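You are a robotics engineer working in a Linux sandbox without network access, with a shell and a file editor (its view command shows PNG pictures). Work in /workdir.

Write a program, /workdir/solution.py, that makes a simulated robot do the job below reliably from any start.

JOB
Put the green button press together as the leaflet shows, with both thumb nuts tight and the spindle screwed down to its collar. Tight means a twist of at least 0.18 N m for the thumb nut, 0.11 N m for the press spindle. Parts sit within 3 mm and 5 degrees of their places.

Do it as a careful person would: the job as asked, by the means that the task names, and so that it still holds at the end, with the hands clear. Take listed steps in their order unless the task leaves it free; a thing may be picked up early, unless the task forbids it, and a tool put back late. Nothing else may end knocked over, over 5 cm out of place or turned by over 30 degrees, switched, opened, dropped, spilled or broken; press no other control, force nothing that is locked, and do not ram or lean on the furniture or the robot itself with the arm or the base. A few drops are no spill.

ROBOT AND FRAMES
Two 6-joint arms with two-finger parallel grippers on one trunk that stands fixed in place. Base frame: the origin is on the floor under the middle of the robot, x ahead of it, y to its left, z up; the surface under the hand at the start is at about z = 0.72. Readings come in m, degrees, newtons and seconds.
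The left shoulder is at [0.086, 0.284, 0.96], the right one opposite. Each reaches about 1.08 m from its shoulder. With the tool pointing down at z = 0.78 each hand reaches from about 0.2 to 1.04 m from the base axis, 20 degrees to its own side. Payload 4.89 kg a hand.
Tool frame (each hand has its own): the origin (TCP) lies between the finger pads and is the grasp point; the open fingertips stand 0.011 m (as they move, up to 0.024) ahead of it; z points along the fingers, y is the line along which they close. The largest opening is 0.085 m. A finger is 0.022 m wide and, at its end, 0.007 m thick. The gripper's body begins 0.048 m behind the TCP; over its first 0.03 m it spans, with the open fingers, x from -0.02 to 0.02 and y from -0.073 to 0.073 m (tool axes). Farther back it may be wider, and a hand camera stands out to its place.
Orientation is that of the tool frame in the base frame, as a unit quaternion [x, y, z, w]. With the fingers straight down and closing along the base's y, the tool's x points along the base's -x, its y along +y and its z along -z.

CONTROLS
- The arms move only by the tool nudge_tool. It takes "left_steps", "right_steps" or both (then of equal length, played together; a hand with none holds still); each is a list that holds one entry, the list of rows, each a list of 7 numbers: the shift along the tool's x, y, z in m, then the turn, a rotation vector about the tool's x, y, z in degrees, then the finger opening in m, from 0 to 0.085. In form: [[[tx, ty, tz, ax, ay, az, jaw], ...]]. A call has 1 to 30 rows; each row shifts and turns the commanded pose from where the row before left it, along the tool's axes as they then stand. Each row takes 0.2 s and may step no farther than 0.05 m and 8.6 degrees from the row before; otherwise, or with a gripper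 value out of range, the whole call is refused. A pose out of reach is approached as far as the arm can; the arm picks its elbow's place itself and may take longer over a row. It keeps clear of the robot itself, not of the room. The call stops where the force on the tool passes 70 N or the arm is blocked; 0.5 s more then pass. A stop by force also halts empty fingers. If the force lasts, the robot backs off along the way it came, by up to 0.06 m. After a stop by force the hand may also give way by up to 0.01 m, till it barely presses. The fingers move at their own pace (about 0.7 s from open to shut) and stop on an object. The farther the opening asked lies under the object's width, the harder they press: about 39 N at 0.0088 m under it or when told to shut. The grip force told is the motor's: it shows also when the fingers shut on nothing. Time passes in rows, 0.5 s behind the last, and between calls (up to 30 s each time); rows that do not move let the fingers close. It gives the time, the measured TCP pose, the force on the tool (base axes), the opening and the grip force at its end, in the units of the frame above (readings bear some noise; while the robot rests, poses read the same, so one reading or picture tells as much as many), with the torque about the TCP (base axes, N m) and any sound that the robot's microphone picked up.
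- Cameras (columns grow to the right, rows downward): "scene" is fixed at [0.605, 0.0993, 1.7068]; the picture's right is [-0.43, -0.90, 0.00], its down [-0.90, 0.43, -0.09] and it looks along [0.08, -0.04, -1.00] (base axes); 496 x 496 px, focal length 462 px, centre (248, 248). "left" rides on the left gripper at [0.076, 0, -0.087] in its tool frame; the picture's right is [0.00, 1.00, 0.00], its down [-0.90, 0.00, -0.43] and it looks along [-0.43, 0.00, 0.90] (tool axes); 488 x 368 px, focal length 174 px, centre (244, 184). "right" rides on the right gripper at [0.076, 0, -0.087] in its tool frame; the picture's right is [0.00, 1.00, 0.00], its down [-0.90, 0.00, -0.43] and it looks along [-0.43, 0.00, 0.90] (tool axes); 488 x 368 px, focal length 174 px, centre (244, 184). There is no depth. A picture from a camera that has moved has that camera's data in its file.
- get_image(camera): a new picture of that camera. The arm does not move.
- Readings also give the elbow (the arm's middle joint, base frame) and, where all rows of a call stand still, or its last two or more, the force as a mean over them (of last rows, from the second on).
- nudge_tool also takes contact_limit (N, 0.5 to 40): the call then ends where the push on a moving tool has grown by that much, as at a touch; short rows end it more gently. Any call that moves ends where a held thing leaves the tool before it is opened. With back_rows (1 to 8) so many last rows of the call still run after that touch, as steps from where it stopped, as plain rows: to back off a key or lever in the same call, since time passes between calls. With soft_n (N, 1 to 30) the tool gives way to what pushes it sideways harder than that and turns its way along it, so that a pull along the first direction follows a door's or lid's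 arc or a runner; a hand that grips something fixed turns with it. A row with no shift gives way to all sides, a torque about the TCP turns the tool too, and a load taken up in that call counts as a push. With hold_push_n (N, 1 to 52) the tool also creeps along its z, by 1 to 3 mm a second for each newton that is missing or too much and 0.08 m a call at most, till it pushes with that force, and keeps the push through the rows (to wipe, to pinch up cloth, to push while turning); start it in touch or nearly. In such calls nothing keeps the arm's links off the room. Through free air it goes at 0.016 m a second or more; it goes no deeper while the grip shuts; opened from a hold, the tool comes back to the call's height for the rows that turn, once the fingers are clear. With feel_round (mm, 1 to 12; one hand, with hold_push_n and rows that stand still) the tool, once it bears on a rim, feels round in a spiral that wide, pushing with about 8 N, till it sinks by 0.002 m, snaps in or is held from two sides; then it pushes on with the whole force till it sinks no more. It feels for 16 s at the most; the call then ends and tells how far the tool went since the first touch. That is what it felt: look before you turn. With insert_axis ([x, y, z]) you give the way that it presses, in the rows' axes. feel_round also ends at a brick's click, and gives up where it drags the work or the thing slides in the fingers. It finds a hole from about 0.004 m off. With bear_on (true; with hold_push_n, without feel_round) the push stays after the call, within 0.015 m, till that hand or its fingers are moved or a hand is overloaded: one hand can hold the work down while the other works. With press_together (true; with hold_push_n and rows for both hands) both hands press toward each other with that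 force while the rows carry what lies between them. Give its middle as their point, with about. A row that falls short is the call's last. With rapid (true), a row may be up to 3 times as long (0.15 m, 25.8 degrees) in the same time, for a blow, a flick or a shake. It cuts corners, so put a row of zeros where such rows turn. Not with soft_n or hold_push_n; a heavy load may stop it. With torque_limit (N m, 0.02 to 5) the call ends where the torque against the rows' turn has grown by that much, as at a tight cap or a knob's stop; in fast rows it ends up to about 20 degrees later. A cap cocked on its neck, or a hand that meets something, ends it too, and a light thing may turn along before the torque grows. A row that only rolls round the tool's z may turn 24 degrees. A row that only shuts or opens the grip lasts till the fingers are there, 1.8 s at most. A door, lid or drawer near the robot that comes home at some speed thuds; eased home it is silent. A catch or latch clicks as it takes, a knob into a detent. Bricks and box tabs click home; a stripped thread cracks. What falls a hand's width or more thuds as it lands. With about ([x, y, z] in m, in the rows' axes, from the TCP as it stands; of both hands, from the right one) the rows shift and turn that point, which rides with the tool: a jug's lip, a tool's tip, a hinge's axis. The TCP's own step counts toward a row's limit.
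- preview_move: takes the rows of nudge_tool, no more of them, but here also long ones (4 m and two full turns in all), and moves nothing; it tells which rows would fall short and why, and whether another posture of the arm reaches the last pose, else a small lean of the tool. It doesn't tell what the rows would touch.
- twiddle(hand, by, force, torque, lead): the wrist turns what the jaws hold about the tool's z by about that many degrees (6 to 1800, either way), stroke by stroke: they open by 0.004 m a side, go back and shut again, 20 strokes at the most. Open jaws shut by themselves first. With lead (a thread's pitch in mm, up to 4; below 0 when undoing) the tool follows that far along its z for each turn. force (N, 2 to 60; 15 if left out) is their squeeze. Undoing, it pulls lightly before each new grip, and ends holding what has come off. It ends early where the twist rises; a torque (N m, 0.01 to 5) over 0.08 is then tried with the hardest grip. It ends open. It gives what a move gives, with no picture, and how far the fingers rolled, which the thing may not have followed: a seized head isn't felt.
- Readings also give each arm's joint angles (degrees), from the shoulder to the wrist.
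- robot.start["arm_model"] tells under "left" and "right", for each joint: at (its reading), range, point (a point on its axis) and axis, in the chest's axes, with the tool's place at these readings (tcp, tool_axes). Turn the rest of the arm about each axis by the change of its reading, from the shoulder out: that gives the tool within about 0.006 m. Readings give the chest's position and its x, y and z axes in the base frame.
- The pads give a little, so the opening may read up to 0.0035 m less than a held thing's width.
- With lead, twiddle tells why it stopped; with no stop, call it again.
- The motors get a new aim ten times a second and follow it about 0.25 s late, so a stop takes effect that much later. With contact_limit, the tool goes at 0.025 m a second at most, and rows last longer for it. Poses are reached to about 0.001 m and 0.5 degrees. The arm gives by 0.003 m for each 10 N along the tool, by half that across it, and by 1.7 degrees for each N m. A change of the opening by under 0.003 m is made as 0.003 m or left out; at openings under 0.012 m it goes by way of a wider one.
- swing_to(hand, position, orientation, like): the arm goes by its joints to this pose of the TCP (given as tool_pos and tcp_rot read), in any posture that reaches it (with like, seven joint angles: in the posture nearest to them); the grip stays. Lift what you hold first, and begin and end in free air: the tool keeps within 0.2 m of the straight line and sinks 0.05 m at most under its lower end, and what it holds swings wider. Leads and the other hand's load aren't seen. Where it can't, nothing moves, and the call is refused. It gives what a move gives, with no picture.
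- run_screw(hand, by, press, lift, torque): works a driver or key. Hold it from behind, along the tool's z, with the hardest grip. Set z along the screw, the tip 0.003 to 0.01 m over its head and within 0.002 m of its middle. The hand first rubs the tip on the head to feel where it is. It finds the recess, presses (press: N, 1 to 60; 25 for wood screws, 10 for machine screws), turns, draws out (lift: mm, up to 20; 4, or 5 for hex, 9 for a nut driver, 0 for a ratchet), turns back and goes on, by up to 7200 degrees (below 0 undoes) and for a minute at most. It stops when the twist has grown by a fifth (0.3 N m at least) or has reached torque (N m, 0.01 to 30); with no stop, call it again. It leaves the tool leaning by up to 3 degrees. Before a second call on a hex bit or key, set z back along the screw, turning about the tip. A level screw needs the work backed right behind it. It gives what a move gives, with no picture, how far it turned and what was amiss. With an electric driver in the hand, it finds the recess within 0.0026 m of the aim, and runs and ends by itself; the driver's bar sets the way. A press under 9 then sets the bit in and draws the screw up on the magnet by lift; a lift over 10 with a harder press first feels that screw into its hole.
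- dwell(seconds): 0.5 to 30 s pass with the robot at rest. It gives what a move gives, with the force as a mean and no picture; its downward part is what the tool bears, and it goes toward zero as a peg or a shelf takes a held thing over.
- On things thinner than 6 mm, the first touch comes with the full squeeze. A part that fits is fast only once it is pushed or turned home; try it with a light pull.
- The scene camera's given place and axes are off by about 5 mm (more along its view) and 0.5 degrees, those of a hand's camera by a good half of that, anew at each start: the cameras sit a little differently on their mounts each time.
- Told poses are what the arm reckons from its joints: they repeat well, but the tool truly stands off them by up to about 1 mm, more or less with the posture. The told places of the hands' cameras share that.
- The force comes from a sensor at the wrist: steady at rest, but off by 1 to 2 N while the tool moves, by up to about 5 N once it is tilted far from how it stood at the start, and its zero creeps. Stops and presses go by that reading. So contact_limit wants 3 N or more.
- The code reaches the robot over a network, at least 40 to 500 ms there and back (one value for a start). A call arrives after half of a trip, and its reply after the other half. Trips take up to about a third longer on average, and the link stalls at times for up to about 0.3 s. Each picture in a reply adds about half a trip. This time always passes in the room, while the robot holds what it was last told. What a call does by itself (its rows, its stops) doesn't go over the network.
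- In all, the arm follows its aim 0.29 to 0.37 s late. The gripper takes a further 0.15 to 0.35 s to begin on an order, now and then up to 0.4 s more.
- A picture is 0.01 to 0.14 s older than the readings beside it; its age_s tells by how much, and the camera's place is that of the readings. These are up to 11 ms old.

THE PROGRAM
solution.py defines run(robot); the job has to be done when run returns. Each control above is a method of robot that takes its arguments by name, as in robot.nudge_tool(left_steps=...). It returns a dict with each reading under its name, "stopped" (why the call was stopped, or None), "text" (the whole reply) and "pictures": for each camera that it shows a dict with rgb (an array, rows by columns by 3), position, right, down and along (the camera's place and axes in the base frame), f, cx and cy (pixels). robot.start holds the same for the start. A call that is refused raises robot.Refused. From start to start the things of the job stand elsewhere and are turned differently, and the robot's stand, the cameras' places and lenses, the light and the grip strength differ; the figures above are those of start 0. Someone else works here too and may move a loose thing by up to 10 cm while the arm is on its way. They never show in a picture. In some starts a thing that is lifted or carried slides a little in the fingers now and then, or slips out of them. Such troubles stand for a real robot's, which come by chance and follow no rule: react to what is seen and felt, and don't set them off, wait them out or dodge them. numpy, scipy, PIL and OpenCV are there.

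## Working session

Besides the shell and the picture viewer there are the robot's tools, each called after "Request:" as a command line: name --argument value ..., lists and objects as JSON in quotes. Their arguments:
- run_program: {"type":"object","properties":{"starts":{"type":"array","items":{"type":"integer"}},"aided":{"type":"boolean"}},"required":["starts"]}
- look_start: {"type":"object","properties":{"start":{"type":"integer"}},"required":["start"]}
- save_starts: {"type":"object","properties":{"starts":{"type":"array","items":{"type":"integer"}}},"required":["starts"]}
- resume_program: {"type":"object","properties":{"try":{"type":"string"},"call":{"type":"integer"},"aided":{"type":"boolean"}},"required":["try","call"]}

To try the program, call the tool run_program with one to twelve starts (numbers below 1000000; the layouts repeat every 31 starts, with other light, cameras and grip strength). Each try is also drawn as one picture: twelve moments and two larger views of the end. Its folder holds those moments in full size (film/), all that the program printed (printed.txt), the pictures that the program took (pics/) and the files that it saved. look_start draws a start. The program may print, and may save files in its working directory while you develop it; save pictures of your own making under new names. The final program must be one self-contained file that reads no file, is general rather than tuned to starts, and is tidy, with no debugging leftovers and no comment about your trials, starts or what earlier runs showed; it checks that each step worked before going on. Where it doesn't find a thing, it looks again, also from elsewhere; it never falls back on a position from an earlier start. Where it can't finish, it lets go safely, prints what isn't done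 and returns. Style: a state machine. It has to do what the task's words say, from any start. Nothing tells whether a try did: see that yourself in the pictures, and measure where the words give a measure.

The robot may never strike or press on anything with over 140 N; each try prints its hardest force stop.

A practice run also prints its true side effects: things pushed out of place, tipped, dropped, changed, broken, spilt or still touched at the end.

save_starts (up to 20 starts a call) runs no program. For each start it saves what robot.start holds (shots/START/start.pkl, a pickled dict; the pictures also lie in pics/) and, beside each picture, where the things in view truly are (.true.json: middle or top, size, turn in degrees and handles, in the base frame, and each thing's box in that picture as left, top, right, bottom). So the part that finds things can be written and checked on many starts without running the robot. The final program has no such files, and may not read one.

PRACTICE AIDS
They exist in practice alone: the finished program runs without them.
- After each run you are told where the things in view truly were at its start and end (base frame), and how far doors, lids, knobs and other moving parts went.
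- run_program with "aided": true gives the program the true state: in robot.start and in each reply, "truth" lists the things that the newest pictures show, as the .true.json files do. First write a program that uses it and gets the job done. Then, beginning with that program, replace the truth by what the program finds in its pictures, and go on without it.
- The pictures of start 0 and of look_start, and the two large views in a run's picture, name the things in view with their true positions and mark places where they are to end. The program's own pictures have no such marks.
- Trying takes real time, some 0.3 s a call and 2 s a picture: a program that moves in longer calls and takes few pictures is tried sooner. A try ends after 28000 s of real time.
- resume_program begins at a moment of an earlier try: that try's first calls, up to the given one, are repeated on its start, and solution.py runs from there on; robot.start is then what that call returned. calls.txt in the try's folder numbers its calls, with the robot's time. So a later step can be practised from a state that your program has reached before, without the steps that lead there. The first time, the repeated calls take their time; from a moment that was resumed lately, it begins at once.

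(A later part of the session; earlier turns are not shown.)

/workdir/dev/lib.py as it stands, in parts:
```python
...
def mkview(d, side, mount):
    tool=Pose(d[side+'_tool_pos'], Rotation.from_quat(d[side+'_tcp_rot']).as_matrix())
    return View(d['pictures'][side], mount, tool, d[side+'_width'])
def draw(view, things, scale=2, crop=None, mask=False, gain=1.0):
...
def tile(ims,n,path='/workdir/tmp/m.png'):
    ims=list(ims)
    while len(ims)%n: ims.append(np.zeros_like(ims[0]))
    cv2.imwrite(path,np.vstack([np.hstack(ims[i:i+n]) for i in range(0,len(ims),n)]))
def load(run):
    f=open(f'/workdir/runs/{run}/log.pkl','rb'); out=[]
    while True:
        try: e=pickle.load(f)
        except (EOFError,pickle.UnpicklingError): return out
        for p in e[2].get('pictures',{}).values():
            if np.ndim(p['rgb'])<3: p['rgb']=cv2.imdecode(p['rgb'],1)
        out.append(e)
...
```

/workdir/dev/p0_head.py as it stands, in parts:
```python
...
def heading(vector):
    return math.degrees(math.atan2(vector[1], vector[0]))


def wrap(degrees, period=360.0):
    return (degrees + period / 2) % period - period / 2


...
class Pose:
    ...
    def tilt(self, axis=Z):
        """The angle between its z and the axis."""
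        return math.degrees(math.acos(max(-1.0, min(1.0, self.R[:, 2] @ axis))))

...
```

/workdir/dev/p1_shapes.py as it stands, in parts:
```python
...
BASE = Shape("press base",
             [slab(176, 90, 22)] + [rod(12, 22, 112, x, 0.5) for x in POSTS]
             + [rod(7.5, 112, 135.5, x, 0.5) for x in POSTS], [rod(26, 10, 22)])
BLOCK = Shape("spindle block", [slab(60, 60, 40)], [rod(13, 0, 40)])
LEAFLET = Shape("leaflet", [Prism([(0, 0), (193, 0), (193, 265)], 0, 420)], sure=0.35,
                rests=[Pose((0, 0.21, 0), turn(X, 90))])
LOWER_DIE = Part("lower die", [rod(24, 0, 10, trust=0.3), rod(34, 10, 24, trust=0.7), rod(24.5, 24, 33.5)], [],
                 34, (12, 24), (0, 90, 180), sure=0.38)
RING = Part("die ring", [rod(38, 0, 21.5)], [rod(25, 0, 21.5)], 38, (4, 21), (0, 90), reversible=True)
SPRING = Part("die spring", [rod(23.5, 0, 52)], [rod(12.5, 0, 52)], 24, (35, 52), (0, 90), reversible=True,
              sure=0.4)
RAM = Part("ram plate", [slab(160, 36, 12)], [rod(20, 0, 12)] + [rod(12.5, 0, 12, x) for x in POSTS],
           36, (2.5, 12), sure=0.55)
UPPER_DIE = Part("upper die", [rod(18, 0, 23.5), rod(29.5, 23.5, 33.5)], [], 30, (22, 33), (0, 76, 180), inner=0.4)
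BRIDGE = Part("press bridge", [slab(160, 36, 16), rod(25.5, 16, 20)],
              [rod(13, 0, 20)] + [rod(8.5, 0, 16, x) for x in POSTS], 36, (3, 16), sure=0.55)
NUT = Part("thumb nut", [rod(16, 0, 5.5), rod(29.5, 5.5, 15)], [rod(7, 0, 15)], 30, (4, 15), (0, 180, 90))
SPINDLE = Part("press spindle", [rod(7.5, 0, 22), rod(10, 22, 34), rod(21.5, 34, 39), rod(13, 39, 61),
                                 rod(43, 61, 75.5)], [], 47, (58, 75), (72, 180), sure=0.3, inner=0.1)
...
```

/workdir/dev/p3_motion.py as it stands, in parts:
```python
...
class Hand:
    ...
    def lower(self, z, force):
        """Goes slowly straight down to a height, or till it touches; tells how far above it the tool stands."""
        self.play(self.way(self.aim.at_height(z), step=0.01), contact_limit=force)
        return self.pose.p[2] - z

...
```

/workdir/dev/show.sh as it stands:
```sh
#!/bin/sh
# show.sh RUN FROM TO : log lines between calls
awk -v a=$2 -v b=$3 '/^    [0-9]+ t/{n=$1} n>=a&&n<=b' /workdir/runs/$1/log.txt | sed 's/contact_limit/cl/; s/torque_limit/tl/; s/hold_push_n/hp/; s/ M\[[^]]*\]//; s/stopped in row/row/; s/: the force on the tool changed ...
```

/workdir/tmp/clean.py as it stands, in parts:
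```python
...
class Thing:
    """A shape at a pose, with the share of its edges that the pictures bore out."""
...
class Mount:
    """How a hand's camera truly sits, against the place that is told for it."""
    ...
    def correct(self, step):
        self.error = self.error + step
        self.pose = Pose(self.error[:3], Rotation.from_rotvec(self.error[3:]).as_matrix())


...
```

View /workdir/start0/pics/000_scene.png

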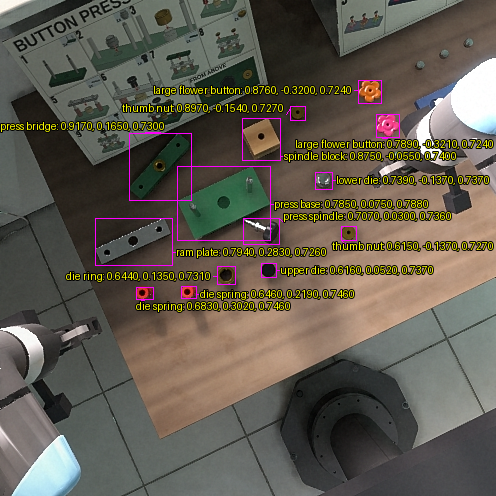

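```bash
cd /workdir; dev/show.sh 013_start4 30 130 150 | head -150
```

```text
31 t82 r 5  p(785.2 24.4 911.0) F(0.6 0.1 -1.4) w33.9 
fit[see_hold] lower die m0.67 at(0.6 -0.1 18.4) d(0.3 -0.1 -0.9) r(-0.0 2.2 0.0)
fit[follow_press] press base m0.79 at(785.0 24.6 787.8) d(-0.3 0.1 0.0) r(0.0 0.0 0.0)
== insert call 32 step 0
33 t85 r 8  p(785.5 24.4 911.7) F(0.0 0.3 -1.7) w33.9 
34 t87 r 5  p(785.6 25.1 786.1) F(0.4 0.0 -1.5) w33.9 
35 t89 r 3 {'cl': 4} p(785.8 25.2 768.2) F(0.0 -0.3 0.7) w33.9 row 3 touch
36 t91 r 1  p(785.8 25.2 768.2) F(0.3 -0.1 0.7) w46.7 
37 t92 r 3  p(785.3 25.1 796.1) F(0.2 -0.1 0.3) w46.7 
== check call 37 step 0
38 t94 r 7  p(752.9 89.4 899.6) F(0.4 0.4 0.1) w84.8 
40 t97 r 5  p(785.3 24.7 899.8) F(0.5 0.5 0.0) w84.8 
fit[follow_press] press base m0.72 at(785.1 24.9 787.8) d(0.0 0.2 -0.0) r(0.0 0.0 -0.0)
fit[check] lower die m0.63 at(785.4 24.5 750.9) d(0.3 -0.4 2.1) r(-0.4 0.3 0.0)
fit[check] lower die m0.64 at(785.0 24.3 752.7) d(-0.1 -0.6 -1.0) r(-0.2 0.3 0.0)
fit[check] lower die m0.62 at(784.6 24.1 754.7) d(-0.5 -0.8 -4.1) r(-0.1 0.2 0.0)
== choose call 41 step 0
== approach call 41 step 0
42 t102 r 19  p(420.0 -449.5 1020.3) F(0.2 0.1 0.1) w84.8 
43 t107 l 20  p(784.1 24.0 831.4) F(-0.4 -0.1 0.2) w85.1 
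fit[approach] lower die m0.64 at(785.2 25.2 752.7) d(0.2 0.9 -0.0) r(0.0 0.0 -0.1)
== grasp call 44 step 0
45 t110 l 3  p(784.8 24.6 831.1) F(-0.4 -0.5 0.4) w47.4 
46 t113 l 6 {'cl': 8} p(784.3 25.3 771.2) F(-0.2 -0.1 0.6) w47.4 
47 t115 l 1  p(784.4 25.4 771.3) F(0.2 0.5 1.0) w33.9 
48 t117 l 4  p(784.2 25.4 830.7) F(-0.3 -0.3 -0.1) w0.0 row 4: the held thing left the tool; the commanded pose is now the measured one
!!  grasp Trouble('the lower die slipped out of the fingers')
== recover call 48 step 0
49 t119 l 1  p(784.2 25.4 830.6) F(-0.4 -0.3 0.0) w42.2 
50 t120 l 4  p(784.0 25.5 890.9) F(-0.5 -0.3 0.1) w42.2 
== check call 50 step 0
51 t122 l 5  p(753.3 -39.9 900.0) F(-0.3 -0.1 0.2) w84.8 
53 t125 l 5  p(784.9 25.0 900.2) F(0.0 -0.1 0.4) w84.8 
fit[follow_press] press base m0.75 at(785.5 24.5 787.8) d(0.4 -0.4 0.0) r(0.0 -0.0 0.0)
fit[check] lower die m0.06 at(785.8 24.1 748.9) d(0.3 -0.4 0.2) r(0.0 0.0 0.0)
fit[check] lower die m0.04 at(785.8 23.9 753.8) d(0.3 -0.6 0.0) r(-0.1 -0.0 0.0)
fit[check] lower die m0.03 at(785.9 24.3 758.8) d(0.3 -0.2 0.1) r(-0.1 -0.0 0.0)
== look_near call 54 step 0
55 t128 l 8  p(785.0 24.8 901.2) F(-1.1 -0.3 0.5) w84.8 
57 t133 l 20  p(785.0 24.9 901.7) F(0.0 0.0 0.0) w84.8 
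search 1 
== choose call 58 step 0
== seek call 58 step 0
59 t137 l 9  p(643.1 196.8 909.8) F(-0.5 -0.6 0.2) w84.8 
61 t140 l 9  p(853.3 218.5 910.1) F(-0.5 0.1 -0.2) w84.8 
63 t146 l 19  p(784.6 37.4 910.0) F(-0.3 0.1 0.4) w84.8 
65 t152 l 24  p(774.2 27.5 910.0) F(-0.2 0.2 0.3) w84.8 
67 t156 l 18  p(419.4 449.6 1019.8) F(-0.1 -0.9 0.2) w84.8 
68 t160 r 13  p(645.3 -142.3 911.4) F(0.3 -0.7 0.3) w84.8 
70 t163 r 9  p(856.0 -161.5 913.0) F(-0.1 0.6 -0.1) w84.8 
72 t168 r 18  p(784.5 18.1 912.3) F(0.1 0.1 -0.2) w84.8 
74 t174 r 24  p(775.0 28.4 912.2) F(0.4 -0.1 -0.1) w84.8 
fit[follow_press] press base m0.78 at(785.2 24.5 787.8) d(-0.3 0.0 0.0) r(0.0 0.0 -0.0)
search 1 lower die:0.43(643.0 508.4 737.0)
== choose call 75 step 0
== approach call 75 step 0
76 t183 r 19  p(419.9 -449.3 1020.0) F(0.2 0.1 0.1) w84.8 
77 t187 l 15  p(660.8 501.7 808.3) F(0.2 -0.3 0.1) w84.8 
fit[approach] lower die m0.02 at(639.7 509.0 737.0) d(-3.3 0.6 0.0) r(-0.0 -0.0 -0.9)
!!  approach Trouble('the lower die is not where it was')
== recover call 78 step 0
79 t188 l 1  p(660.8 501.7 808.3) F(0.4 -0.4 0.0) w84.8 
80 t190 l 4  p(660.1 501.7 868.4) F(0.2 -0.3 -0.1) w84.8 
== look_near call 80 step 0
81 t194 l 14  p(659.8 501.6 901.0) F(-0.9 -0.3 0.5) w84.8 
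83 t199 l 20  p(660.2 501.8 901.1) F(0.2 0.0 -0.5) w84.8 
search 1 lower die:0.54(496.2 407.6 737.0)
== choose call 84 step 0
== approach call 84 step 0
85 t206 l 25  p(511.8 398.0 808.4) F(0.5 -0.1 0.0) w84.8 
fit[approach] lower die m0.07 at(494.9 406.1 737.0) d(-1.3 -1.5 0.0) r(0.0 0.0 3.4)
!!  approach Trouble('the lower die is not where it was')
== recover call 86 step 0
87 t208 l 1  p(511.8 398.0 808.5) F(0.6 0.0 0.0) w84.8 
88 t210 l 4  p(512.2 398.0 868.8) F(0.4 0.2 -0.4) w84.8 
== look_near call 88 step 0
89 t213 l 14  p(511.7 397.8 901.3) F(-0.7 0.0 0.3) w84.8 
91 t219 l 20  p(512.0 397.7 900.9) F(0.2 0.1 -0.1) w84.8 
search 1 lower die:0.48(312.9 265.2 737.0)
== choose call 92 step 0
== approach call 92 step 0
93 t224 l 26  p(369.4 317.3 907.6) F(-1.4 0.2 0.1) w84.8 
!!  approach Trouble('the left arm was stopped: the arm fell short')
== recover call 93 step 0
94 t225 l 1  p(369.5 317.3 907.5) F(-1.1 0.0 0.2) w84.8 
95 t227 l 4  p(369.1 316.8 967.1) F(-2.0 0.0 -0.2) w84.8 
== look_near call 95 step 0
96 t234 l 30  p(369.3 316.2 900.5) F(-0.7 -0.2 0.3) w84.8 
97 t235 l 2  p(369.2 316.2 900.6) F(-0.9 -0.1 0.5) w84.8 
99 t241 l 20  p(369.0 316.7 900.5) F(0.1 -0.1 -0.4) w84.8 
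search 1 
== choose call 100 step 0
== seek call 100 step 0
101 t245 l 11  p(643.2 196.2 907.7) F(-0.4 -0.2 -0.2) w84.8 
103 t248 l 9  p(853.0 217.5 907.1) F(-0.6 0.0 -0.2) w84.8 
105 t253 l 19  p(784.1 36.8 907.7) F(-0.5 -0.1 0.2) w84.8 
107 t259 l 24  p(774.2 27.4 908.0) F(-0.2 -0.1 0.1) w84.8 
109 t264 l 18  p(420.1 449.1 1019.2) F(-0.4 -0.3 0.0) w84.8 
110 t267 r 13  p(645.9 -142.8 911.2) F(-0.1 -0.4 0.4) w84.8 
112 t271 r 9  p(856.1 -161.2 912.5) F(-0.4 -0.1 0.3) w84.8 
114 t276 r 18  p(784.9 18.4 912.1) F(0.2 -0.1 0.7) w84.8 
116 t281 r 23  p(774.9 28.4 912.8) F(0.5 -0.3 0.2) w84.8 
fit[follow_press] press base m0.77 at(785.4 24.6 787.8) d(0.2 0.0 -0.0) r(0.0 -0.0 0.0)
search 1 lower die:0.51(662.9 488.0 737.0)
== choose call 117 step 0
== approach call 117 step 0
118 t290 r 19  p(419.4 -449.3 1020.5) F(0.4 0.3 0.3) w84.8 
119 t297 l 30  p(644.4 492.7 898.9) F(-1.8 0.3 -0.1) w84.8 
120 t299 l 5  p(644.6 493.0 807.2) F(-1.8 0.5 0.2) w84.8 
fit[approach] lower die m0.01 at(664.4 487.5 737.0) d(1.6 -0.6 0.0) r(0.0 0.0 -0.1)
!!  approach Trouble('the lower die is not where it was')
== recover call 121 step 0
122 t301 l 1  p(644.6 493.0 807.3) F(-1.8 0.4 0.1) w84.8 
123 t302 l 4  p(644.5 492.8 866.4) F(-2.0 0.3 -0.4) w84.8 
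== look_near call 123 step 0
124 t309 l 30  p(644.4 492.2 901.6) F(-0.9 0.0 0.5) w84.8 
125 t312 l 7  p(644.5 492.6 899.7) F(-0.9 -0.4 0.7) w84.8 
127 t317 l 20  p(644.5 492.2 899.4) F(-0.2 0.2 -0.3) w84.8 
search 1 lower die:0.44(493.0 409.0 737.0)
== choose call 128 step 0
== approach call 128 step 0
129 t324 l 24  p(509.4 400.3 807.3) F(0.7 0.0 -0.1) w84.8 
fit[approach] lower die m0.08 at(491.4 408.8 737.0) d(-1.6 -0.2 0.0) r(0.0 0.0 3.4)
!!  approach Trouble('the lower die is not where it was')
== recover call 130 step 0
```

```bash
cd /workdir; for s in 1 6 7; do echo "--- $s"; grep -n -B12 "base is not where" runs/013_start$s/log.txt | sed 's/ M\[[^]]*\]//' | cut -c1-170; done
```

```text
--- 1
478-== grasp call 359 step 9
479-    360 t903 r 3  p(883.3 -27.0 820.5) F(0.2 -0.7 -0.4) w60.5 
480-    361 t904 r 3  p(883.9 -28.3 819.4) F(0.0 -0.3 -0.6) w60.5 
481-    362 t908 r 6 {'contact_limit': 8} p(884.3 -28.5 759.9) F(0.7 -0.5 0.6) w60.5 
482-    363 t910 r 1  p(884.3 -28.5 760.2) F(0.5 -0.7 0.6) w46.7 
483-    364 t912 r 4  p(884.5 -28.3 819.7) F(0.2 -0.7 -1.5) w46.7 
484-== carry call 364 step 9
485-    365 t919 r 28  p(787.7 -13.4 957.6) F(-0.3 1.0 -3.6) w46.7 
486-    367 t921 r 5  p(723.6 18.5 957.4) F(0.0 1.3 -3.9) w46.7 
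487-  fit[see_hold] press spindle m0.35 at(30.4 -0.0 25.9) d(-1.4 -0.0 1.5) r(0.0 0.8 -0.0)
488-  fit[follow_press] press base m0.00 at(734.6 26.0 787.7) d(0.0 0.0 0.0) r(0.0 0.0 0.0)
489-  search 1 
490:!!  carry Trouble('the base is not where it was')
--- 6
481-== grasp call 362 step 9
482-    363 t843 r 3  p(928.4 2.1 821.1) F(0.1 -1.1 0.2) w60.0 
483-    364 t845 r 3  p(929.8 -0.4 818.3) F(-0.8 -1.3 -0.2) w60.0 
484-    365 t848 r 6 {'contact_limit': 8} p(929.8 0.5 760.0) F(0.0 0.5 2.8) w60.8 
485-    366 t850 r 1  p(929.6 -0.0 757.8) F(-0.3 -1.4 0.3) w45.2 
486-    367 t852 r 4  p(929.5 0.3 818.0) F(-0.4 -1.5 -1.2) w45.2 
487-== carry call 367 step 9
488-    368 t856 r 19  p(777.6 40.0 957.3) F(1.2 -0.1 1.5) w45.2 
489-    370 t858 r 5  p(773.4 -31.8 957.5) F(0.7 0.4 1.4) w45.2 
490-  fit[see_hold] press spindle m0.52 at(32.8 0.1 26.0) d(1.4 0.1 2.4) r(0.0 1.2 -0.0)
491-  fit[follow_press] press base m0.00 at(785.0 -24.9 787.7) d(0.0 0.0 0.0) r(0.0 0.0 0.0)
492-  search 1 
493:!!  carry Trouble('the base is not where it was')
--- 7
474-== grasp call 355 step 9
475-    356 t785 r 3  p(875.4 -168.6 820.3) F(0.0 -0.1 -0.2) w59.9 
476-    357 t786 r 3  p(875.3 -168.6 819.3) F(0.3 -0.2 -0.2) w59.9 
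477-    358 t789 r 7 {'contact_limit': 8} p(874.8 -169.0 758.8) F(0.8 0.0 -0.2) w59.9 
478-    359 t791 r 1  p(874.9 -169.0 758.9) F(0.8 -0.1 -0.5) w45.6 
479-    360 t793 r 4  p(875.0 -168.9 818.9) F(0.4 -0.1 -1.4) w45.6 
480-== carry call 360 step 9
481-    361 t798 r 19  p(842.1 86.3 961.9) F(-0.5 -1.2 -3.5) w45.6 
482-    363 t800 r 5  p(777.5 118.3 962.0) F(-0.3 -1.0 -3.8) w45.6 
483-  fit[see_hold] press spindle m0.43 at(30.0 -0.0 30.7) d(0.2 -0.0 0.3) r(0.0 1.8 -0.0)
484-  fit[follow_press] press base m0.00 at(786.0 124.5 787.8) d(0.0 0.0 0.0) r(0.0 0.0 0.0)
485-  search 1 
486:!!  carry Trouble('the base is not where it was')
```

```bash
cd /workdir; cat > tmp/c1.py <<'E'
exec(open('/workdir/dev/lib.py').read())
def state_at(L,n):
    return [d for a,b,d in L if a=='state' and d['n']<=n][-1]
def calls(L): return [e for e in L if e[0]!='state']
SH={s.name:s for s in [BASE,BLOCK,LEAFLET,LOWER_DIE,RING,SPRING,RAM,UPPER_DIE,BRIDGE,NUT,SPINDLE]}
def things(st): return [Thing(SH[n],Pose(p,R),m) for n,p,R,m in st['things']]
def view_at(L,n):
    st=state_at(L,n); c=calls(L)[n]; side=c[1]['camera']; m=Mount(); m.correct(st['mounts'][side=='right'])
    return mkview(c[2],side,m)
E
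cat tmp/c1.py >> dev/lib.py; sed -i '/^exec(open(.\/workdir\/dev\/lib.py/d' dev/lib.py
cat > tmp/c1.py <<'E'
exec(open('/workdir/dev/lib.py').read())
ims=[]
L=load('013_start1')
for n in (366,368): ims.append(draw(view_at(L,n),things(state_at(L,n))[:1],1,mask=True))
L=load('013_start4')
for n in (39,41,44,52,54,58): ims.append(draw(view_at(L,n),[],1))
tile(ims,2)
E
python3 tmp/c1.py; cat runs/013_start4/printed.txt | head -30; ls runs/013_start4 runs/013_start4/film; sed -n 44,52p runs/013_start4/calls.txt
```

```text
Setback: the lower die is not home yet.
Setback: the lower die slipped out of the fingers.
Setback: the lower die is not where it was.
Setback: the lower die is not where it was.
Setback: the left arm was stopped: the arm fell short.
Setback: the lower die is not where it was.
Setback: the lower die is not where it was.
Setback: the left arm was stopped: the arm fell short.
Setback: the lower die is not where it was.
Not done: lower die, die ring, die spring, die spring, ram plate, upper die, press bridge, thumb nut, thumb nut, press spindle
runs/013_start4:
calls.txt
film
film.png
log.pkl
log.txt
pics
printed.txt
solution.py

runs/013_start4/film:
00_0s.png
01_16s.png
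02_44s.png
03_73s.png
04_91s.png
05_117s.png
06_141s.png
07_187s.png
08_224s.png
09_275s.png
10_351s.png
11_412s.png
44 107.5 s get_image
45 109.8 s nudge_tool
46 113.1 s nudge_tool
47 115.4 s nudge_tool
48 117.1 s nudge_tool
49 118.8 s nudge_tool
50 120.5 s nudge_tool
51 122.4 s nudge_tool
52 122.8 s get_image
```

View /workdir/tmp/m.png

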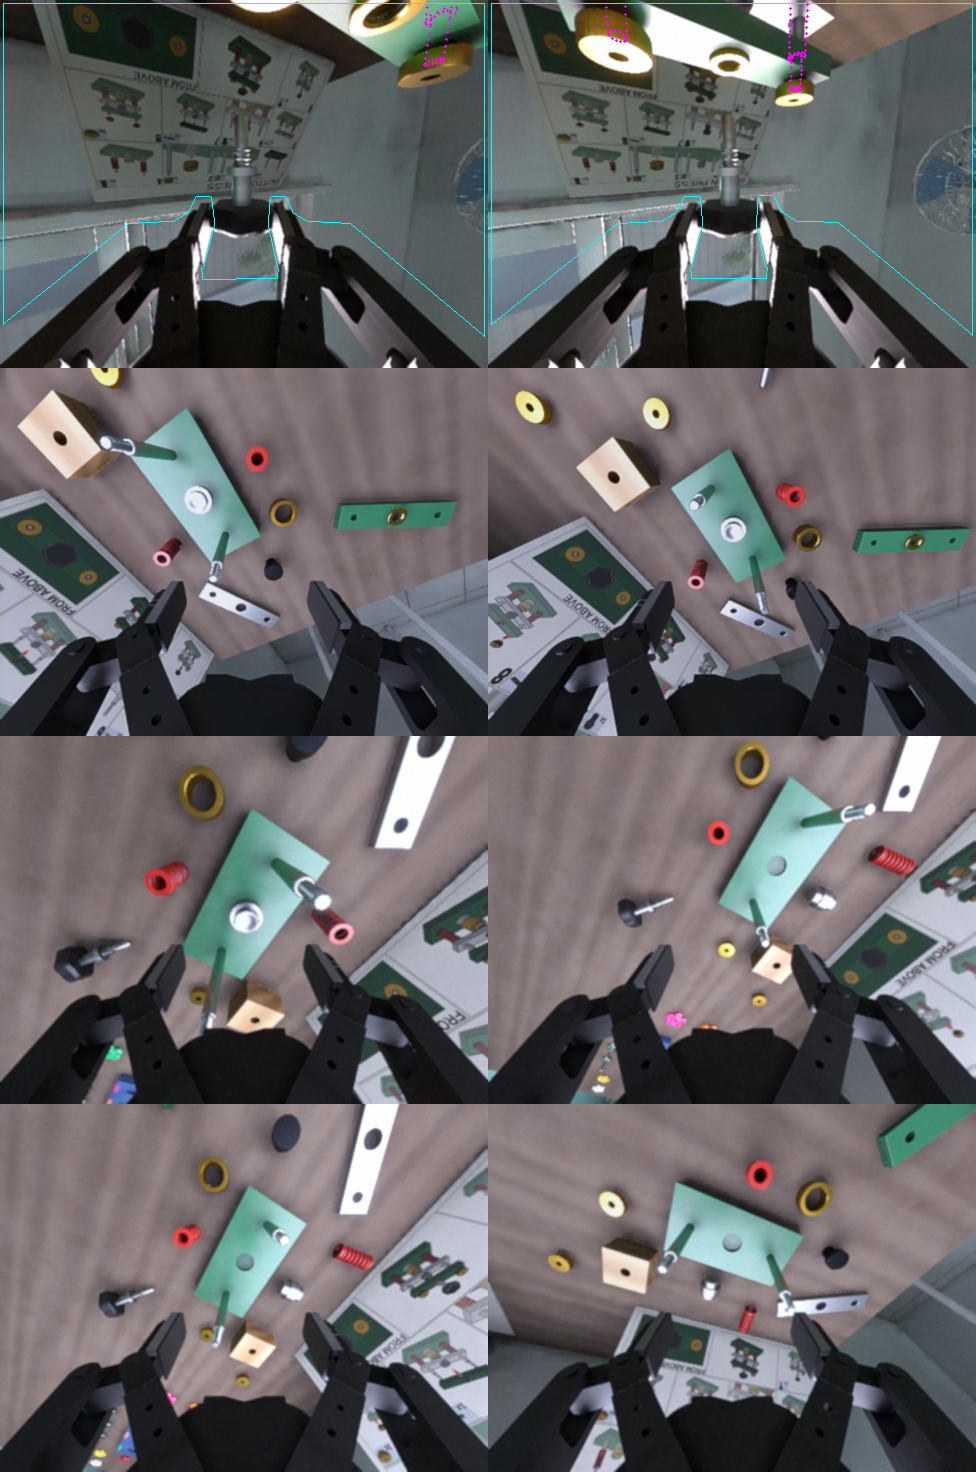

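```bash
cd /workdir; grep -n "== tighten\|== check" runs/013_start2/log.txt | tail -6; awk '/== tighten/{k++} k==1' runs/013_start2/log.txt | grep -v "^  fit" | sed -n '44,80p' | cut -c1-200; echo; awk '/== tighten/{k++} k==3' runs/013_start2/log.txt | grep -v "^  fit" | sed -n '28,60p' | cut -c1-200
```

```text
300:== tighten call 194 step 7
372:== check call 266 step 7
401:== tighten call 287 step 8
475:== check call 361 step 8
502:== tighten call 380 step 9
558:== check call 436 step 9
    239 t508 r 1  p(735.4 -135.6 877.1) F(-0.2 -0.8 -0.5) M[0.13, -0.04, 0.01] w37.9 
    240 t514 r 24  p(735.5 -135.3 877.4) F(-0.1 -0.7 0.2) M[0.12, -0.03, -0.01] w37.9 
    241 t516 r 1  p(735.4 -135.4 877.4) F(-0.1 -0.8 -0.2) M[0.12, -0.03, -0.02] w29.5 
    242 t521 r 24 {'torque_limit': 0.27} p(735.2 -135.2 876.8) F(-0.1 -0.9 0.1) M[0.13, -0.03, 0.01] w29.5 
    243 t522 r 1  p(735.2 -135.2 876.8) F(-0.1 -0.8 0.0) M[0.13, -0.02, 0.0] w37.9 
    244 t528 r 24  p(735.2 -135.0 877.2) F(0.1 -1.2 0.3) M[0.17, 0.01, -0.01] w37.9 
    245 t529 r 1  p(735.0 -134.9 877.2) F(0.2 -1.1 0.5) M[0.16, 0.05, -0.02] w29.5 
    246 t533 r 24 {'torque_limit': 0.27} p(735.5 -135.3 876.9) F(0.0 -1.0 0.0) M[0.16, -0.02, -0.26] w28.8 stopped in row 14 (right hand): the torque grew by the amount asked; the commanded pose is no
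    247 t534 r 1  p(735.5 -135.3 876.9) F(0.0 -1.0 -0.2) M[0.16, 0.0, 0.0] w38.4 
    248 t538 r 12  p(734.7 -134.6 875.7) F(-0.1 -1.0 -0.2) M[0.17, -0.01, -0.01] w38.4 
    249 t539 r 4  p(734.7 -134.6 875.7) F(-0.1 -0.9 -0.1) M[0.16, -0.01, -0.01] w38.4 
    250 t541 r 1  p(735.0 -134.6 875.8) F(-1.0 -1.3 0.8) M[0.2, -0.18, -0.02] w30.0 
    251 t542 r 4  p(735.0 -134.6 875.8) F(-0.2 -0.9 0.2) M[0.14, 0.1, 0.01] w30.0 
    252 t544 r 4  p(735.0 -134.6 875.8) F(-0.5 -0.7 0.1) M[0.12, -0.14, 0.17] w30.0 
    253 t545 r 4  p(735.0 -134.6 875.8) F(-1.0 -0.6 0.3) M[0.11, -0.18, 0.16] w30.0 
    254 t547 r 4  p(735.0 -134.5 875.8) F(0.2 -0.6 0.1) M[0.11, -0.01, 0.16] w30.0 
    255 t548 r 4  p(735.0 -134.5 875.8) F(0.4 -0.6 0.1) M[0.14, -0.08, 0.16] w30.0 
    256 t550 r 4  p(735.0 -134.5 875.8) F(-0.3 -0.5 -0.3) M[0.1, -0.15, 0.14] w30.0 
    257 t552 r 4  p(735.1 -134.5 875.8) F(0.6 -0.8 0.0) M[0.15, 0.02, 0.13] w30.0 
    258 t553 r 4  p(735.1 -134.4 875.8) F(0.4 -0.7 0.4) M[0.11, 0.09, 0.13] w30.0 
    259 t555 r 4  p(735.1 -134.4 875.8) F(0.3 -0.9 0.1) M[0.14, 0.02, 0.15] w29.5 
    260 t556 r 4  p(735.1 -134.4 875.8) F(-1.1 -1.0 0.6) M[0.16, -0.16, 0.09] w29.5 
    261 t558 r 4  p(735.1 -134.4 875.8) F(0.3 -0.4 0.4) M[0.08, 0.03, 0.09] w29.5 
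    262 t559 r 4  p(735.2 -134.4 875.8) F(-0.4 -0.9 0.6) M[0.14, -0.1, 0.07] w29.5 
    263 t561 r 4  p(735.2 -134.4 875.8) F(-0.6 -0.8 1.7) M[0.1, 0.01, 0.02] w29.5 
    264 t562 r 1  p(735.2 -134.4 875.8) F(0.1 -0.8 0.8) M[0.12, 0.0, 0.01] w38.9 
    265 t564 r 4  p(735.2 -134.4 875.8) F(0.2 -0.8 0.6) M[0.14, 0.01, 0.01] w38.9 
    266 t565 r 3  p(735.0 -134.4 906.1) F(0.8 -0.7 -0.2) M[0.12, 0.1, 0.0] w38.9 
== check call 266 step 7
    267 t568 r 5  p(688.7 -79.9 899.4) F(0.3 -1.1 0.1) M[0.18, 0.04, 0.01] w85.2 
    269 t570 r 5  p(734.8 -134.7 899.4) F(-0.5 -1.0 -0.6) M[0.16, -0.07, -0.01] w85.2 
== choose call 270 step 8
== approach call 270 step 8
    271 t574 r 17  p(849.9 -351.3 808.4) F(-0.2 -0.9 0.2) M[0.14, -0.04, 0.0] w85.2 
== grasp call 272 step 8
    273 t577 r 3  p(849.1 -350.4 808.9) F(0.0 -0.8 0.3) M[0.11, -0.01, 0.0] w43.2 
    274 t578 r 3  p(848.3 -351.2 807.8) F(0.0 -0.9 0.7) M[0.14, 0.0, 0.0] w43.2 

    409 t930 r 1  p(736.0 -75.9 901.0) F(0.2 -1.1 0.5) M[0.17, 0.04, -0.01] w54.7 
    410 t936 r 24  p(736.5 -74.9 900.9) F(0.4 -1.2 0.1) M[0.18, 0.04, -0.01] w54.7 
    411 t937 r 1  p(735.8 -75.2 901.0) F(-3.6 -2.0 1.0) M[0.23, 0.27, 0.0] w46.8 
    412 t943 r 24 {'torque_limit': 0.2} p(736.1 -76.1 899.5) F(-2.4 -3.6 3.7) M[0.15, 0.04, 0.03] w46.8 
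    413 t945 r 1  p(736.0 -76.1 899.5) F(0.2 -1.0 0.5) M[0.15, 0.04, 0.0] w54.7 
    414 t950 r 24  p(737.0 -74.9 899.2) F(0.8 -0.6 0.1) M[0.1, 0.1, -0.01] w54.7 
    415 t952 r 1  p(736.0 -75.3 899.0) F(-4.7 -1.8 1.2) M[0.1, 0.01, -0.02] w46.8 
    416 t958 r 24 {'torque_limit': 0.2} p(736.0 -76.3 897.8) F(0.4 -0.6 0.7) M[0.07, 0.07, -0.2] w46.8 stopped in row 24 (right hand): the torque grew by the amount asked; the commanded pose is now th
    417 t959 r 1  p(736.0 -76.3 897.9) F(0.4 -0.9 0.4) M[0.15, 0.06, 0.0] w55.9 
    418 t964 r 23  p(736.7 -75.3 899.1) F(0.3 -1.0 0.1) M[0.16, 0.05, -0.01] w55.9 
    419 t966 r 4  p(736.7 -75.3 899.1) F(0.4 -0.7 0.1) M[0.12, 0.05, -0.01] w55.9 
    420 t968 r 1  p(736.0 -75.0 899.3) F(-1.4 1.2 0.8) M[0.2, 0.32, -0.02] w46.8 
    421 t970 r 4  p(736.0 -75.0 899.3) F(-1.1 1.2 0.9) M[0.19, 0.37, -0.01] w46.8 
    422 t971 r 4  p(736.1 -75.0 899.3) F(-1.4 0.9 0.8) M[0.12, 0.17, 0.18] w46.8 
    423 t973 r 4  p(736.1 -75.0 899.3) F(0.6 -0.8 0.4) M[0.14, 0.11, 0.19] w46.8 
    424 t974 r 4  p(736.1 -75.0 899.3) F(1.0 -0.7 0.8) M[0.11, 0.11, 0.17] w46.8 
    425 t976 r 4  p(736.1 -75.0 899.3) F(0.7 -0.9 1.2) M[0.11, 0.08, 0.51] w46.8 
    426 t978 r 4  p(736.1 -74.9 899.2) F(1.4 -0.1 0.3) M[0.09, 0.14, 0.71] w46.8 
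    427 t979 r 4  p(736.1 -75.4 899.2) F(-2.1 -0.2 0.2) M[0.07, 0.1, 0.68] w46.8 
    428 t981 r 4  p(736.1 -75.1 899.1) F(-2.1 -1.4 0.5) M[0.09, 0.17, 0.65] w46.8 
    429 t982 r 4  p(736.0 -75.0 899.1) F(1.1 -0.9 0.8) M[0.2, 0.19, 0.61] w46.8 
    430 t984 r 4  p(736.1 -74.9 899.1) F(0.9 -0.9 0.7) M[0.15, 0.08, 0.63] w46.8 
    431 t985 r 4  p(736.0 -75.3 899.1) F(-1.6 -0.4 0.4) M[0.12, 0.18, 0.59] w46.8 
    432 t987 r 4  p(736.1 -75.0 899.1) F(-1.7 -2.2 0.5) M[0.11, 0.08, 0.55] w46.8 
    433 t988 r 4  p(736.1 -74.9 899.1) F(0.6 -1.1 0.6) M[0.16, 0.08, 0.55] w46.8 
    434 t990 r 1  p(736.9 -75.7 898.9) F(0.3 -0.3 0.2) M[0.06, 0.04, -0.02] w55.9 
    435 t991 r 4  p(736.9 -75.7 899.0) F(0.2 -0.4 0.3) M[0.06, 0.03, -0.01] w55.9 
    436 t992 r 3  p(736.3 -75.6 929.5) F(-0.5 -0.9 0.2) M[0.14, -0.07, -0.02] w55.9 
== check call 436 step 9
    437 t995 r 5  p(690.6 -19.7 907.0) F(0.2 -0.9 0.2) M[0.15, 0.03, -0.01] w84.7 
    439 t997 r 5  p(737.0 -75.6 907.0) F(0.4 -0.7 0.2) M[0.11, 0.05, 0.0] w84.7 
== choose call 440 step 10
== finish call 440 step 10
```

```bash
cd /workdir; ls runs/010_start0; cat runs/010_start0/printed.txt | cut -c1-420 | tail -40
```

```text
calls.txt
film
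film.png
log.pkl
out.txt
pics
printed.txt
solution.py
```

```bash
cd /workdir; cat > tmp/c2.py <<'E'
exec(open('/workdir/dev/lib.py').read())
for run in sys.argv[1:]:
  C=calls(load(run))
  for n,(name,kw,d) in enumerate(C):
    if 'torque_limit' in kw and d['stopped']:
        h='left' if 'left_steps' in kw else 'right'
        yaw=lambda d: heading(Rotation.from_quat(d[h+'_tcp_rot']).as_matrix()[:,1])
        y0=yaw(C[n-1][2])
        print(run,n,d['stopped'][:18], 'tilt %.0f'%Pose(R=Rotation.from_quat(d[h+'_tcp_rot']).as_matrix()).tilt(-Z), ' '.join(f"{wrap(y0-yaw(C[k][2])):.1f}:{C[k][2][h+'_moment'][2]:.2f}" for k in range(n,n+20)))
print(C[n-3][2]['text'])
E
python3 tmp/c2.py 013_start2 013_start1 013_start5 013_start13; cat runs/010_start0/out.txt | cut -c1-600 | tail -24
```

```text
013_start2 246 stopped in row 14  tilt 0 95.1:-0.26 94.4:0.00 20.1:-0.01 20.1:-0.01 20.1:-0.02 20.1:0.01 20.7:0.17 21.6:0.16 22.8:0.16 23.5:0.16 24.5:0.14 25.6:0.13 26.7:0.13 27.5:0.15 28.8:0.09 29.7:0.09 30.7:0.07 31.9:0.02 31.9:0.01 31.9:0.01
013_start2 341 stopped in row 10  tilt 0 67.1:-0.15 67.1:0.00 20.1:0.00 20.1:0.00 20.1:0.01 20.1:0.02 20.2:0.21 21.6:0.14 22.3:0.14 23.7:0.15 24.4:0.13 25.5:0.13 26.6:0.12 27.5:0.13 28.6:0.10 29.5:0.07 30.5:0.06 31.8:0.03 31.8:-0.02 31.8:-0.01
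013_start2 416 stopped in row 24  tilt 0 177.0:-0.20 176.4:0.00 20.0:-0.01 20.0:-0.01 19.8:-0.02 19.8:-0.01 20.4:0.18 21.1:0.19 22.3:0.17 22.5:0.51 23.3:0.71 24.6:0.68 25.6:0.65 26.4:0.61 27.7:0.63 28.7:0.59 29.7:0.55 30.9:0.55 31.9:-0.02 31.9:-0.01
013_start1 238 stopped in row 10  tilt 0 68.8:-0.25 68.0:0.01 18.8:0.01 18.8:0.01 18.8:0.01 18.7:0.03 19.4:0.23 20.6:0.21 21.3:0.23 22.6:0.25 23.3:0.32 24.5:0.26 25.3:0.30 26.4:0.26 27.2:0.36 28.3:0.25 29.5:0.30 30.4:0.31 31.0:0.02 31.0:0.02
013_start1 332 stopped in row 9 ( tilt 0 55.3:-0.29 54.4:0.00 18.7:-0.01 18.7:-0.01 18.7:-0.05 18.7:-0.04 19.2:0.10 20.4:0.11 21.4:-0.05 22.5:0.04 23.5:0.10 24.3:0.05 25.1:0.19 26.1:0.27 27.1:0.33 28.1:0.25 28.8:0.24 29.9:0.32 30.5:0.00 30.5:-0.01
013_start1 427 stopped in row 24  tilt 0 179.7:-0.03 179.3:0.01 19.5:0.00 19.6:0.01 19.6:0.01 19.6:0.01 19.8:0.40 19.8:0.96 20.0:1.31 20.9:1.39 22.1:1.41 22.8:1.42 24.5:1.13 25.6:1.10 26.6:1.08 27.7:1.06 28.8:1.00 29.9:0.91 31.4:0.00 31.4:0.01
013_start5 239 stopped in row 9 ( tilt 0 58.3:-0.29 57.6:0.02 19.4:0.01 19.6:0.03 19.6:0.01 19.6:-0.01 20.4:0.16 21.0:0.16 22.1:0.15 23.1:0.14 24.0:0.11 25.3:0.02 26.3:0.08 27.1:0.11 27.9:0.15 29.1:0.19 29.8:0.23 31.0:0.27 31.5:0.01 31.5:0.02
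013_start5 334 stopped in row 11  tilt 0 66.9:-0.25 66.5:-0.01 19.2:0.01 19.2:0.01 19.2:0.01 19.2:0.02 20.0:0.20 20.6:0.20 21.9:0.20 22.6:0.24 23.8:0.21 24.6:0.20 25.8:0.23 26.7:0.16 28.0:0.17 28.7:0.17 29.8:0.20 30.7:0.15 31.2:0.01 31.2:0.02
013_start5 430 stopped in row 24  tilt 0 177.2:-0.16 176.6:0.03 19.3:0.02 19.3:0.03 19.3:0.03 19.3:0.03 19.5:0.22 20.7:0.20 21.6:0.22 22.8:0.21 23.3:0.36 23.9:0.79 24.7:0.74 25.7:0.73 27.0:0.69 28.0:0.65 29.1:0.64 30.1:0.59 31.1:0.03 31.1:0.02
013_start13 269 stopped in row 8 ( tilt 24 47.1:0.01 46.7:0.02 19.6:0.06 19.6:0.04 19.4:0.06 19.4:0.03 20.1:0.17 21.4:0.21 22.4:0.30 23.1:0.16 24.3:0.23 25.2:0.26 26.5:0.18 27.2:0.22 28.5:0.17 29.2:0.18 30.6:0.14 31.3:0.10 31.4:0.01 31.3:0.00
013_start13 364 stopped in row 12  tilt 0 77.7:-0.02 77.7:-0.03 19.8:-0.02 19.9:-0.02 19.8:0.00 19.7:0.12 20.3:0.24 21.4:0.19 22.2:0.23 23.4:0.22 24.1:0.33 25.1:0.27 26.2:0.24 27.4:0.28 28.1:0.33 29.3:0.21 30.2:0.25 31.4:0.21 31.9:-0.01 31.9:-0.01
013_start13 448 stopped in row 3 ( tilt 0 6.1:-0.21 6.1:-0.03 20.1:-0.02 20.1:-0.01 20.1:-0.02 20.1:-0.03 20.7:0.18 21.6:0.17 22.9:0.16 23.6:0.15 24.7:0.17 25.8:0.16 26.6:0.18 27.7:0.37 28.4:0.36 29.4:0.31 30.6:0.16 31.6:0.17 32.1:0.00 32.1:-0.01
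taken
0.8537999999999999
twiddle 793.1 [0.7849 0.0145 0.8805] 30.5 [-0.7, 0.2, -0.4] [-0.03, -0.09, 0.0] 0.0445 fingers rolled: 720.0 | strokes: 6
0.8508999999999999
[([0.897, -0.154, 0.727], 64.0, 0), ([0.785, 0.015, 0.86], -14.0, 0)]
twiddle 849.1 [0.785  0.0146 0.8767] 30.2 [-0.2, -0.2, -0.3] [0.04, -0.02, 0.0] 0.0445 fingers rolled: 720.0 | strokes: 6
0.8471
[([0.897, -0.154, 0.727], 64.0, 0), ([0.785, 0.015, 0.857], -15.0, 0)]
twiddle 890.9 [0.7841 0.0151 0.8733] -33.6 [-0.3, -0.3, -0.1] [0.05, -0.08, -0.01] 0.0439 fingers rolled: 464.0 | strokes: 5 | stopped: the twist at the wrist rose to the torque asked for
0.8436999999999999
[([0.897, -0.154, 0.727], 64.0, 0), ([0.785, 0.015, 0.855], -140.0, 0)]
grip 900.2 [ 0.8962 -0.1545  0.75  ] -0.5 [-0.8, 0.0, -0.3] [-0.01, -0.1, -0.01] 0.0299 
touch 908.4 [0.7864 0.1317 0.8852] -27.9 [-0.3, 0.0, 0.3] [0.07, -0.03, -0.02] 0.0299 stopped in row 7 (right hand): the force on the tool changed by as much as was asked; the commanded pose now lies on the row's line, as far along as the tool got
0.8552
feel 915.3 [0.7833 0.1345 0.8845] -28.2 [1.3, 1.3, 1.0] [0.0, -0.08, -0.03] 0.0296 right hand out of reach, approached as far as the arm can: row 2 (row 2: joint 3 at its end (1 is at the shoulder); short by 0.0 m and 0.0 degrees) | the right tool went since the first touch: [-0.0034, 0.0032, -0.0008] | stopped in row 2 (right hand): it sank and bears again, or is held from two sides; the commanded pose is now the measured one
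0.8544999999999999
twiddle 970.0 [0.7839 0.1341 0.8817] -28.2 [0.0, -0.3, -0.5] [0.04, -0.01, -0.02] 0.0445 fingers rolled: 720.0 | strokes: 6
0.8517
[([0.784, 0.135, 0.86], 40.0, 0), ([0.785, 0.015, 0.855], -139.0, 0)]
twiddle 1026.4 [0.784  0.1352 0.8788] -28.2 [0.1, -0.4, -0.5] [0.03, 0.0, -0.03] 0.0445 fingers rolled: 720.0 | strokes: 6
0.8488
[([0.784, 0.135, 0.858], 46.0, 0), ([0.785, 0.015, 0.855], -139.0, 0)]
twiddle 1080.2 [0.7838 0.1347 0.8772] -40.6 [-0.4, -0.3, -0.5] [0.03, -0.07, -0.01] 0.0445 fingers rolled: 574.0 | strokes: 6 | stopped: the twist at the wrist rose to the torque asked for
0.8472
[([0.784, 0.135, 0.855], 154.0, 0), ([0.785, 0.015, 0.855], -139.0, 0)]
```

```bash
cd /workdir; cp solution.py tmp/sol_013.py; cat > solution.py <<'E'
import numpy as np, math
from scipy.spatial.transform import Rotation
def run(robot):
    out=open('out.txt','w')
    def yaw(r):
        y=Rotation.from_quat(r['right_tcp_rot']).as_matrix()[:,1]; return math.degrees(math.atan2(y[1],y[0]))
    def nut():
        r=robot.get_image(camera='right')
        return [(t['name'][:7],t.get('turn',t.get('yaw'))) for t in r['truth'] if t['centre'][2]>0.85 and 'nut' in t['name'] or 'base' in t['name']], r
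    def go(n,a,jaw,**k): return robot.nudge_tool(right_steps=[[[0,0,0,0,0,a,jaw]]*n],**k)
    n0,r=nut(); print([t for t in r['truth'] if 'nut' in t['name']],file=out)
    go(12,-7.5,0.038)
    def test(n,a,lim):
        go(1,0,0.0); r0=go(2,0,0.0)
        r=go(n,a,0.0,torque_limit=lim)
        r2=go(1,0,0.038)
        d=(yaw(r0)-yaw(r)+180)%360-180
        snd=[l for l in r['text'].split('\n') if 'sound' in l.lower() or 'heard' in l.lower()]
        print(f'step {a} lim {lim}: turned {d:.1f} M {r["right_moment"][2]:.2f}', (r['stopped'] or '')[:20], nut()[0], snd, file=out, flush=True)
        k=max(1,math.ceil(abs(d)/7.5)); go(k,-d/k,0.038)
    print(n0,file=out)
    for lim in (0.1,0.14,0.18,0.22,0.26,0.3,0.35,0.4): test(30,1.5,lim)
    for lim in (0.1,0.15,0.2,0.25,0.3,0.35): test(6,-1.0,lim)
    for tq in (0.25,0.35):
        r=robot.twiddle(hand='right',by=120,force=15,torque=tq,lead=1.25)
        print('twiddle',tq,r['stopped'],[l for l in r['text'].split('\n') if 'rolled' in l or 'sound' in l],nut()[0],file=out,flush=True)
    for lim in (0.3,0.4,0.5,0.6,0.7,0.8,1.0,1.3): test(30,1.5,lim)
E
```

```text
(no output)
```

Request:
resume_program --try "013_start2" --call 247 --aided true

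```text
start 2: the program ran to its end; ended at 764 s after 138 calls; force stops 0; side effects: none; picture: runs/014_start2/film.png
truly, at the start (base frame, m): lower die middle [0.642, -0.076, 0.737], turned 123.0 degrees; die ring middle [0.746, -0.269, 0.731], turned 100.0 degrees; die spring middle [0.832, -0.129, 0.746], turned 54.0 degrees; die spring middle [0.648, 0.013, 0.746], turned 146.0 degrees; ram plate middle [0.714, 0.131, 0.726], turned -106.0 degrees; upper die middle [0.584, -0.228, 0.737], turned 112.0 degrees; press bridge middle [0.798, 0.15, 0.73], turned 94.0 degrees; thumb nut middle [0.847, -0.352, 0.727], turned 97.0 degrees; thumb nut middle [0.835, -0.065, 0.727], turned -148.0 degrees; press spindle middle [0.477, -0.248, 0.736], turned -78.0 degrees; large flower button middle [0.655, -0.469, 0.724], turned 106.0 degrees; large flower button middle [0.739, -0.471, 0.724], turned -125.0 degrees; spindle block middle [0.825, -0.205, 0.74], turned -90.0 degrees; large flower button middle [0.826, -0.47, 0.724], turned 4.0 degrees; press base middle [0.735, -0.075, 0.788], turned -90.0 degrees; brooch back middle [0.64, -0.59, 0.735], turned -95.0 degrees
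truly, at the end (base frame, m): lower die middle [0.735, -0.075, 0.749], turned 138.0 degrees; die ring middle [0.736, -0.075, 0.767], turned 146.0 degrees; die spring middle [0.735, -0.135, 0.768], turned 35.0 degrees; die spring middle [0.735, -0.016, 0.768], turned 144.0 degrees; ram plate middle [0.736, -0.076, 0.8], turned -90.0 degrees; upper die middle [0.736, -0.076, 0.799], turned 160.0 degrees; press bridge middle [0.736, -0.076, 0.842], turned 90.0 degrees; thumb nut middle [0.847, -0.352, 0.727], turned 97.0 degrees; thumb nut middle [0.735, -0.135, 0.855], turned -106.0 degrees; press spindle middle [0.477, -0.248, 0.736], turned -78.0 degrees; press base middle [0.735, -0.075, 0.788], turned -90.0 degrees; spindle block middle [0.825, -0.205, 0.74], turned -90.0 degrees; press leaflet middle [1.016, -0.061, 0.853], turned -91.0 degrees; large flower button middle [0.739, -0.471, 0.724], turned -125.0 degrees; large flower button middle [0.655, -0.469, 0.724], turned 106.0 degrees; large flower button middle [0.826, -0.47, 0.724], turned 4.0 degrees
```

```bash
cd /workdir; cat runs/014_start2/out.txt | cut -c1-400
```

```text
[{'name': 'thumb nut', 'centre': [0.847, -0.352, 0.727], 'size': [0.03, 0.03, 0.015], 'yaw': 97.0, 'tilt': 0, 'foot_top_z': [0.72, 0.735]}, {'name': 'thumb nut', 'centre': [0.735, -0.135, 0.855], 'size': [0.03, 0.03, 0.015], 'yaw': -95.0, 'tilt': 0, 'foot_top_z': [0.848, 0.863]}]
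[('thumb n', -95.0), ('press b', -90.0)]
step 1.5 lim 0.1: turned 0.7 M -0.23 stopped in row 2 (ri [('thumb n', -95.0), ('press b', -90.0)] []
step 1.5 lim 0.14: turned 0.7 M -0.23 stopped in row 3 (ri [('thumb n', -95.0), ('press b', -90.0)] []
step 1.5 lim 0.18: turned 1.1 M -0.23 stopped in row 3 (ri [('thumb n', -95.0), ('press b', -90.0)] []
step 1.5 lim 0.22: turned 1.3 M -0.23 stopped in row 3 (ri [('thumb n', -95.0), ('press b', -90.0)] []
step 1.5 lim 0.26: turned 2.1 M -0.17 stopped in row 3 (ri [('thumb n', -95.0), ('press b', -90.0)] []
step 1.5 lim 0.3: turned 3.1 M -0.14 stopped in row 3 (ri [('thumb n', -95.0), ('press b', -90.0)] []
step 1.5 lim 0.35: turned 4.0 M -0.10 stopped in row 4 (ri [('thumb n', -95.0), ('press b', -90.0)] []
step 1.5 lim 0.4: turned 6.0 M -0.07 stopped in row 5 (ri [('thumb n', -96.0), ('press b', -90.0)] []
step -1.0 lim 0.1: turned -0.3 M 0.03 stopped in row 2 (ri [('thumb n', -95.0), ('press b', -90.0)] []
step -1.0 lim 0.15: turned -0.3 M 0.08 stopped in row 2 (ri [('thumb n', -95.0), ('press b', -90.0)] []
step -1.0 lim 0.2: turned -0.4 M 0.19 stopped in row 2 (ri [('thumb n', -94.0), ('press b', -90.0)] []
step -1.0 lim 0.25: turned -1.1 M 0.22 stopped in row 3 (ri [('thumb n', -93.0), ('press b', -90.0)] []
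step -1.0 lim 0.3: turned -5.5 M -0.15  [('thumb n', -88.0), ('press b', -90.0)] []
step -1.0 lim 0.35: turned -5.5 M -0.14  [('thumb n', -87.0), ('press b', -90.0)] []
twiddle 0.25 the twist at the wrist rose to the torque asked for ['fingers rolled: 1.0'] [('thumb n', -98.0), ('press b', -90.0)]
twiddle 0.35 the twist at the wrist rose to the torque asked for ['fingers rolled: 0.0'] [('thumb n', -98.0), ('press b', -90.0)]
step 1.5 lim 0.3: turned 0.4 M -0.03 stopped in row 3 (ri [('thumb n', -98.0), ('press b', -90.0)] []
step 1.5 lim 0.4: turned 44.8 M 0.21  [('thumb n', -100.0), ('press b', -90.0)] []
step 1.5 lim 0.5: turned 44.5 M 0.19  [('thumb n', -101.0), ('press b', -90.0)] []
step 1.5 lim 0.6: turned 44.8 M 0.23  [('thumb n', -103.0), ('press b', -90.0)] []
step 1.5 lim 0.7: turned 44.7 M 0.25  [('thumb n', -104.0), ('press b', -90.0)] []
step 1.5 lim 0.8: turned 44.8 M 0.28  [('thumb n', -105.0), ('press b', -90.0)] []
step 1.5 lim 1.0: turned 44.3 M 0.27  [('thumb n', -106.0), ('press b', -90.0)] []
step 1.5 lim 1.3: turned 44.6 M 0.27  [('thumb n', -106.0), ('press b', -90.0)] []
```

```bash
cd /workdir; cat > solution.py <<'E'
import numpy as np, math
from scipy.spatial.transform import Rotation
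def run(robot):
    out=open('out.txt','w')
    spindle=robot.start['right_width']>0.05
    W=0.055 if spindle else 0.038
    def yaw(r):
        y=Rotation.from_quat(r['right_tcp_rot']).as_matrix()[:,1]; return math.degrees(math.atan2(y[1],y[0]))
    def nut():
        r=robot.get_image(camera='right')
        return [t['yaw'] for t in r['truth'] if t['centre'][2]>0.85 and ('spindle' if spindle else 'nut') in t['name'] or 'base' in t['name']], r
    def go(n,a,jaw,**k): return robot.nudge_tool(right_steps=[[[0,0,0,0,0,a,jaw]]*n],**k)
    go(6,-7.5,W)
    def test(n,a,lim,jaw=0.0):
        go(1,0,jaw); r0=go(2,0,jaw)
        r=go(n,a,jaw,**({'torque_limit':lim} if lim else {}))
        r2=go(1,0,W)
        d=(yaw(r0)-yaw(r)+180)%360-180
        print(f'step {a} lim {lim}: turned {d:.1f} M {r["right_moment"][2]:.2f} grip {r0["right_gripper_force"]}', (r['stopped'] or '')[:20], nut()[0], set(r)-set(r0), file=out, flush=True)
        k=max(1,math.ceil(abs(d)/7.5)); go(k,-d/k,W)
    print(nut()[0],file=out)
    test(20,-2,0)
    for lim in (0.06,0.1,0.14,0.18,0.22,0.26,0.3): test(30,1.5,lim)
    test(6,1.5,0)
    test(6,1.5,0)
    for tq in (0.25,0.35):
        r=robot.twiddle(hand='right',by=120,force=15,torque=tq,lead=1.25)
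        print('twiddle',tq,r['stopped'],nut()[0],file=out,flush=True)
    test(20,-2,0)
    for k in range(4): test(8,1.5,0,W-0.011)
    for k in range(3): test(8,1.5,0)
    print(r['text'],file=out)
E
```

```text
(no output)
```

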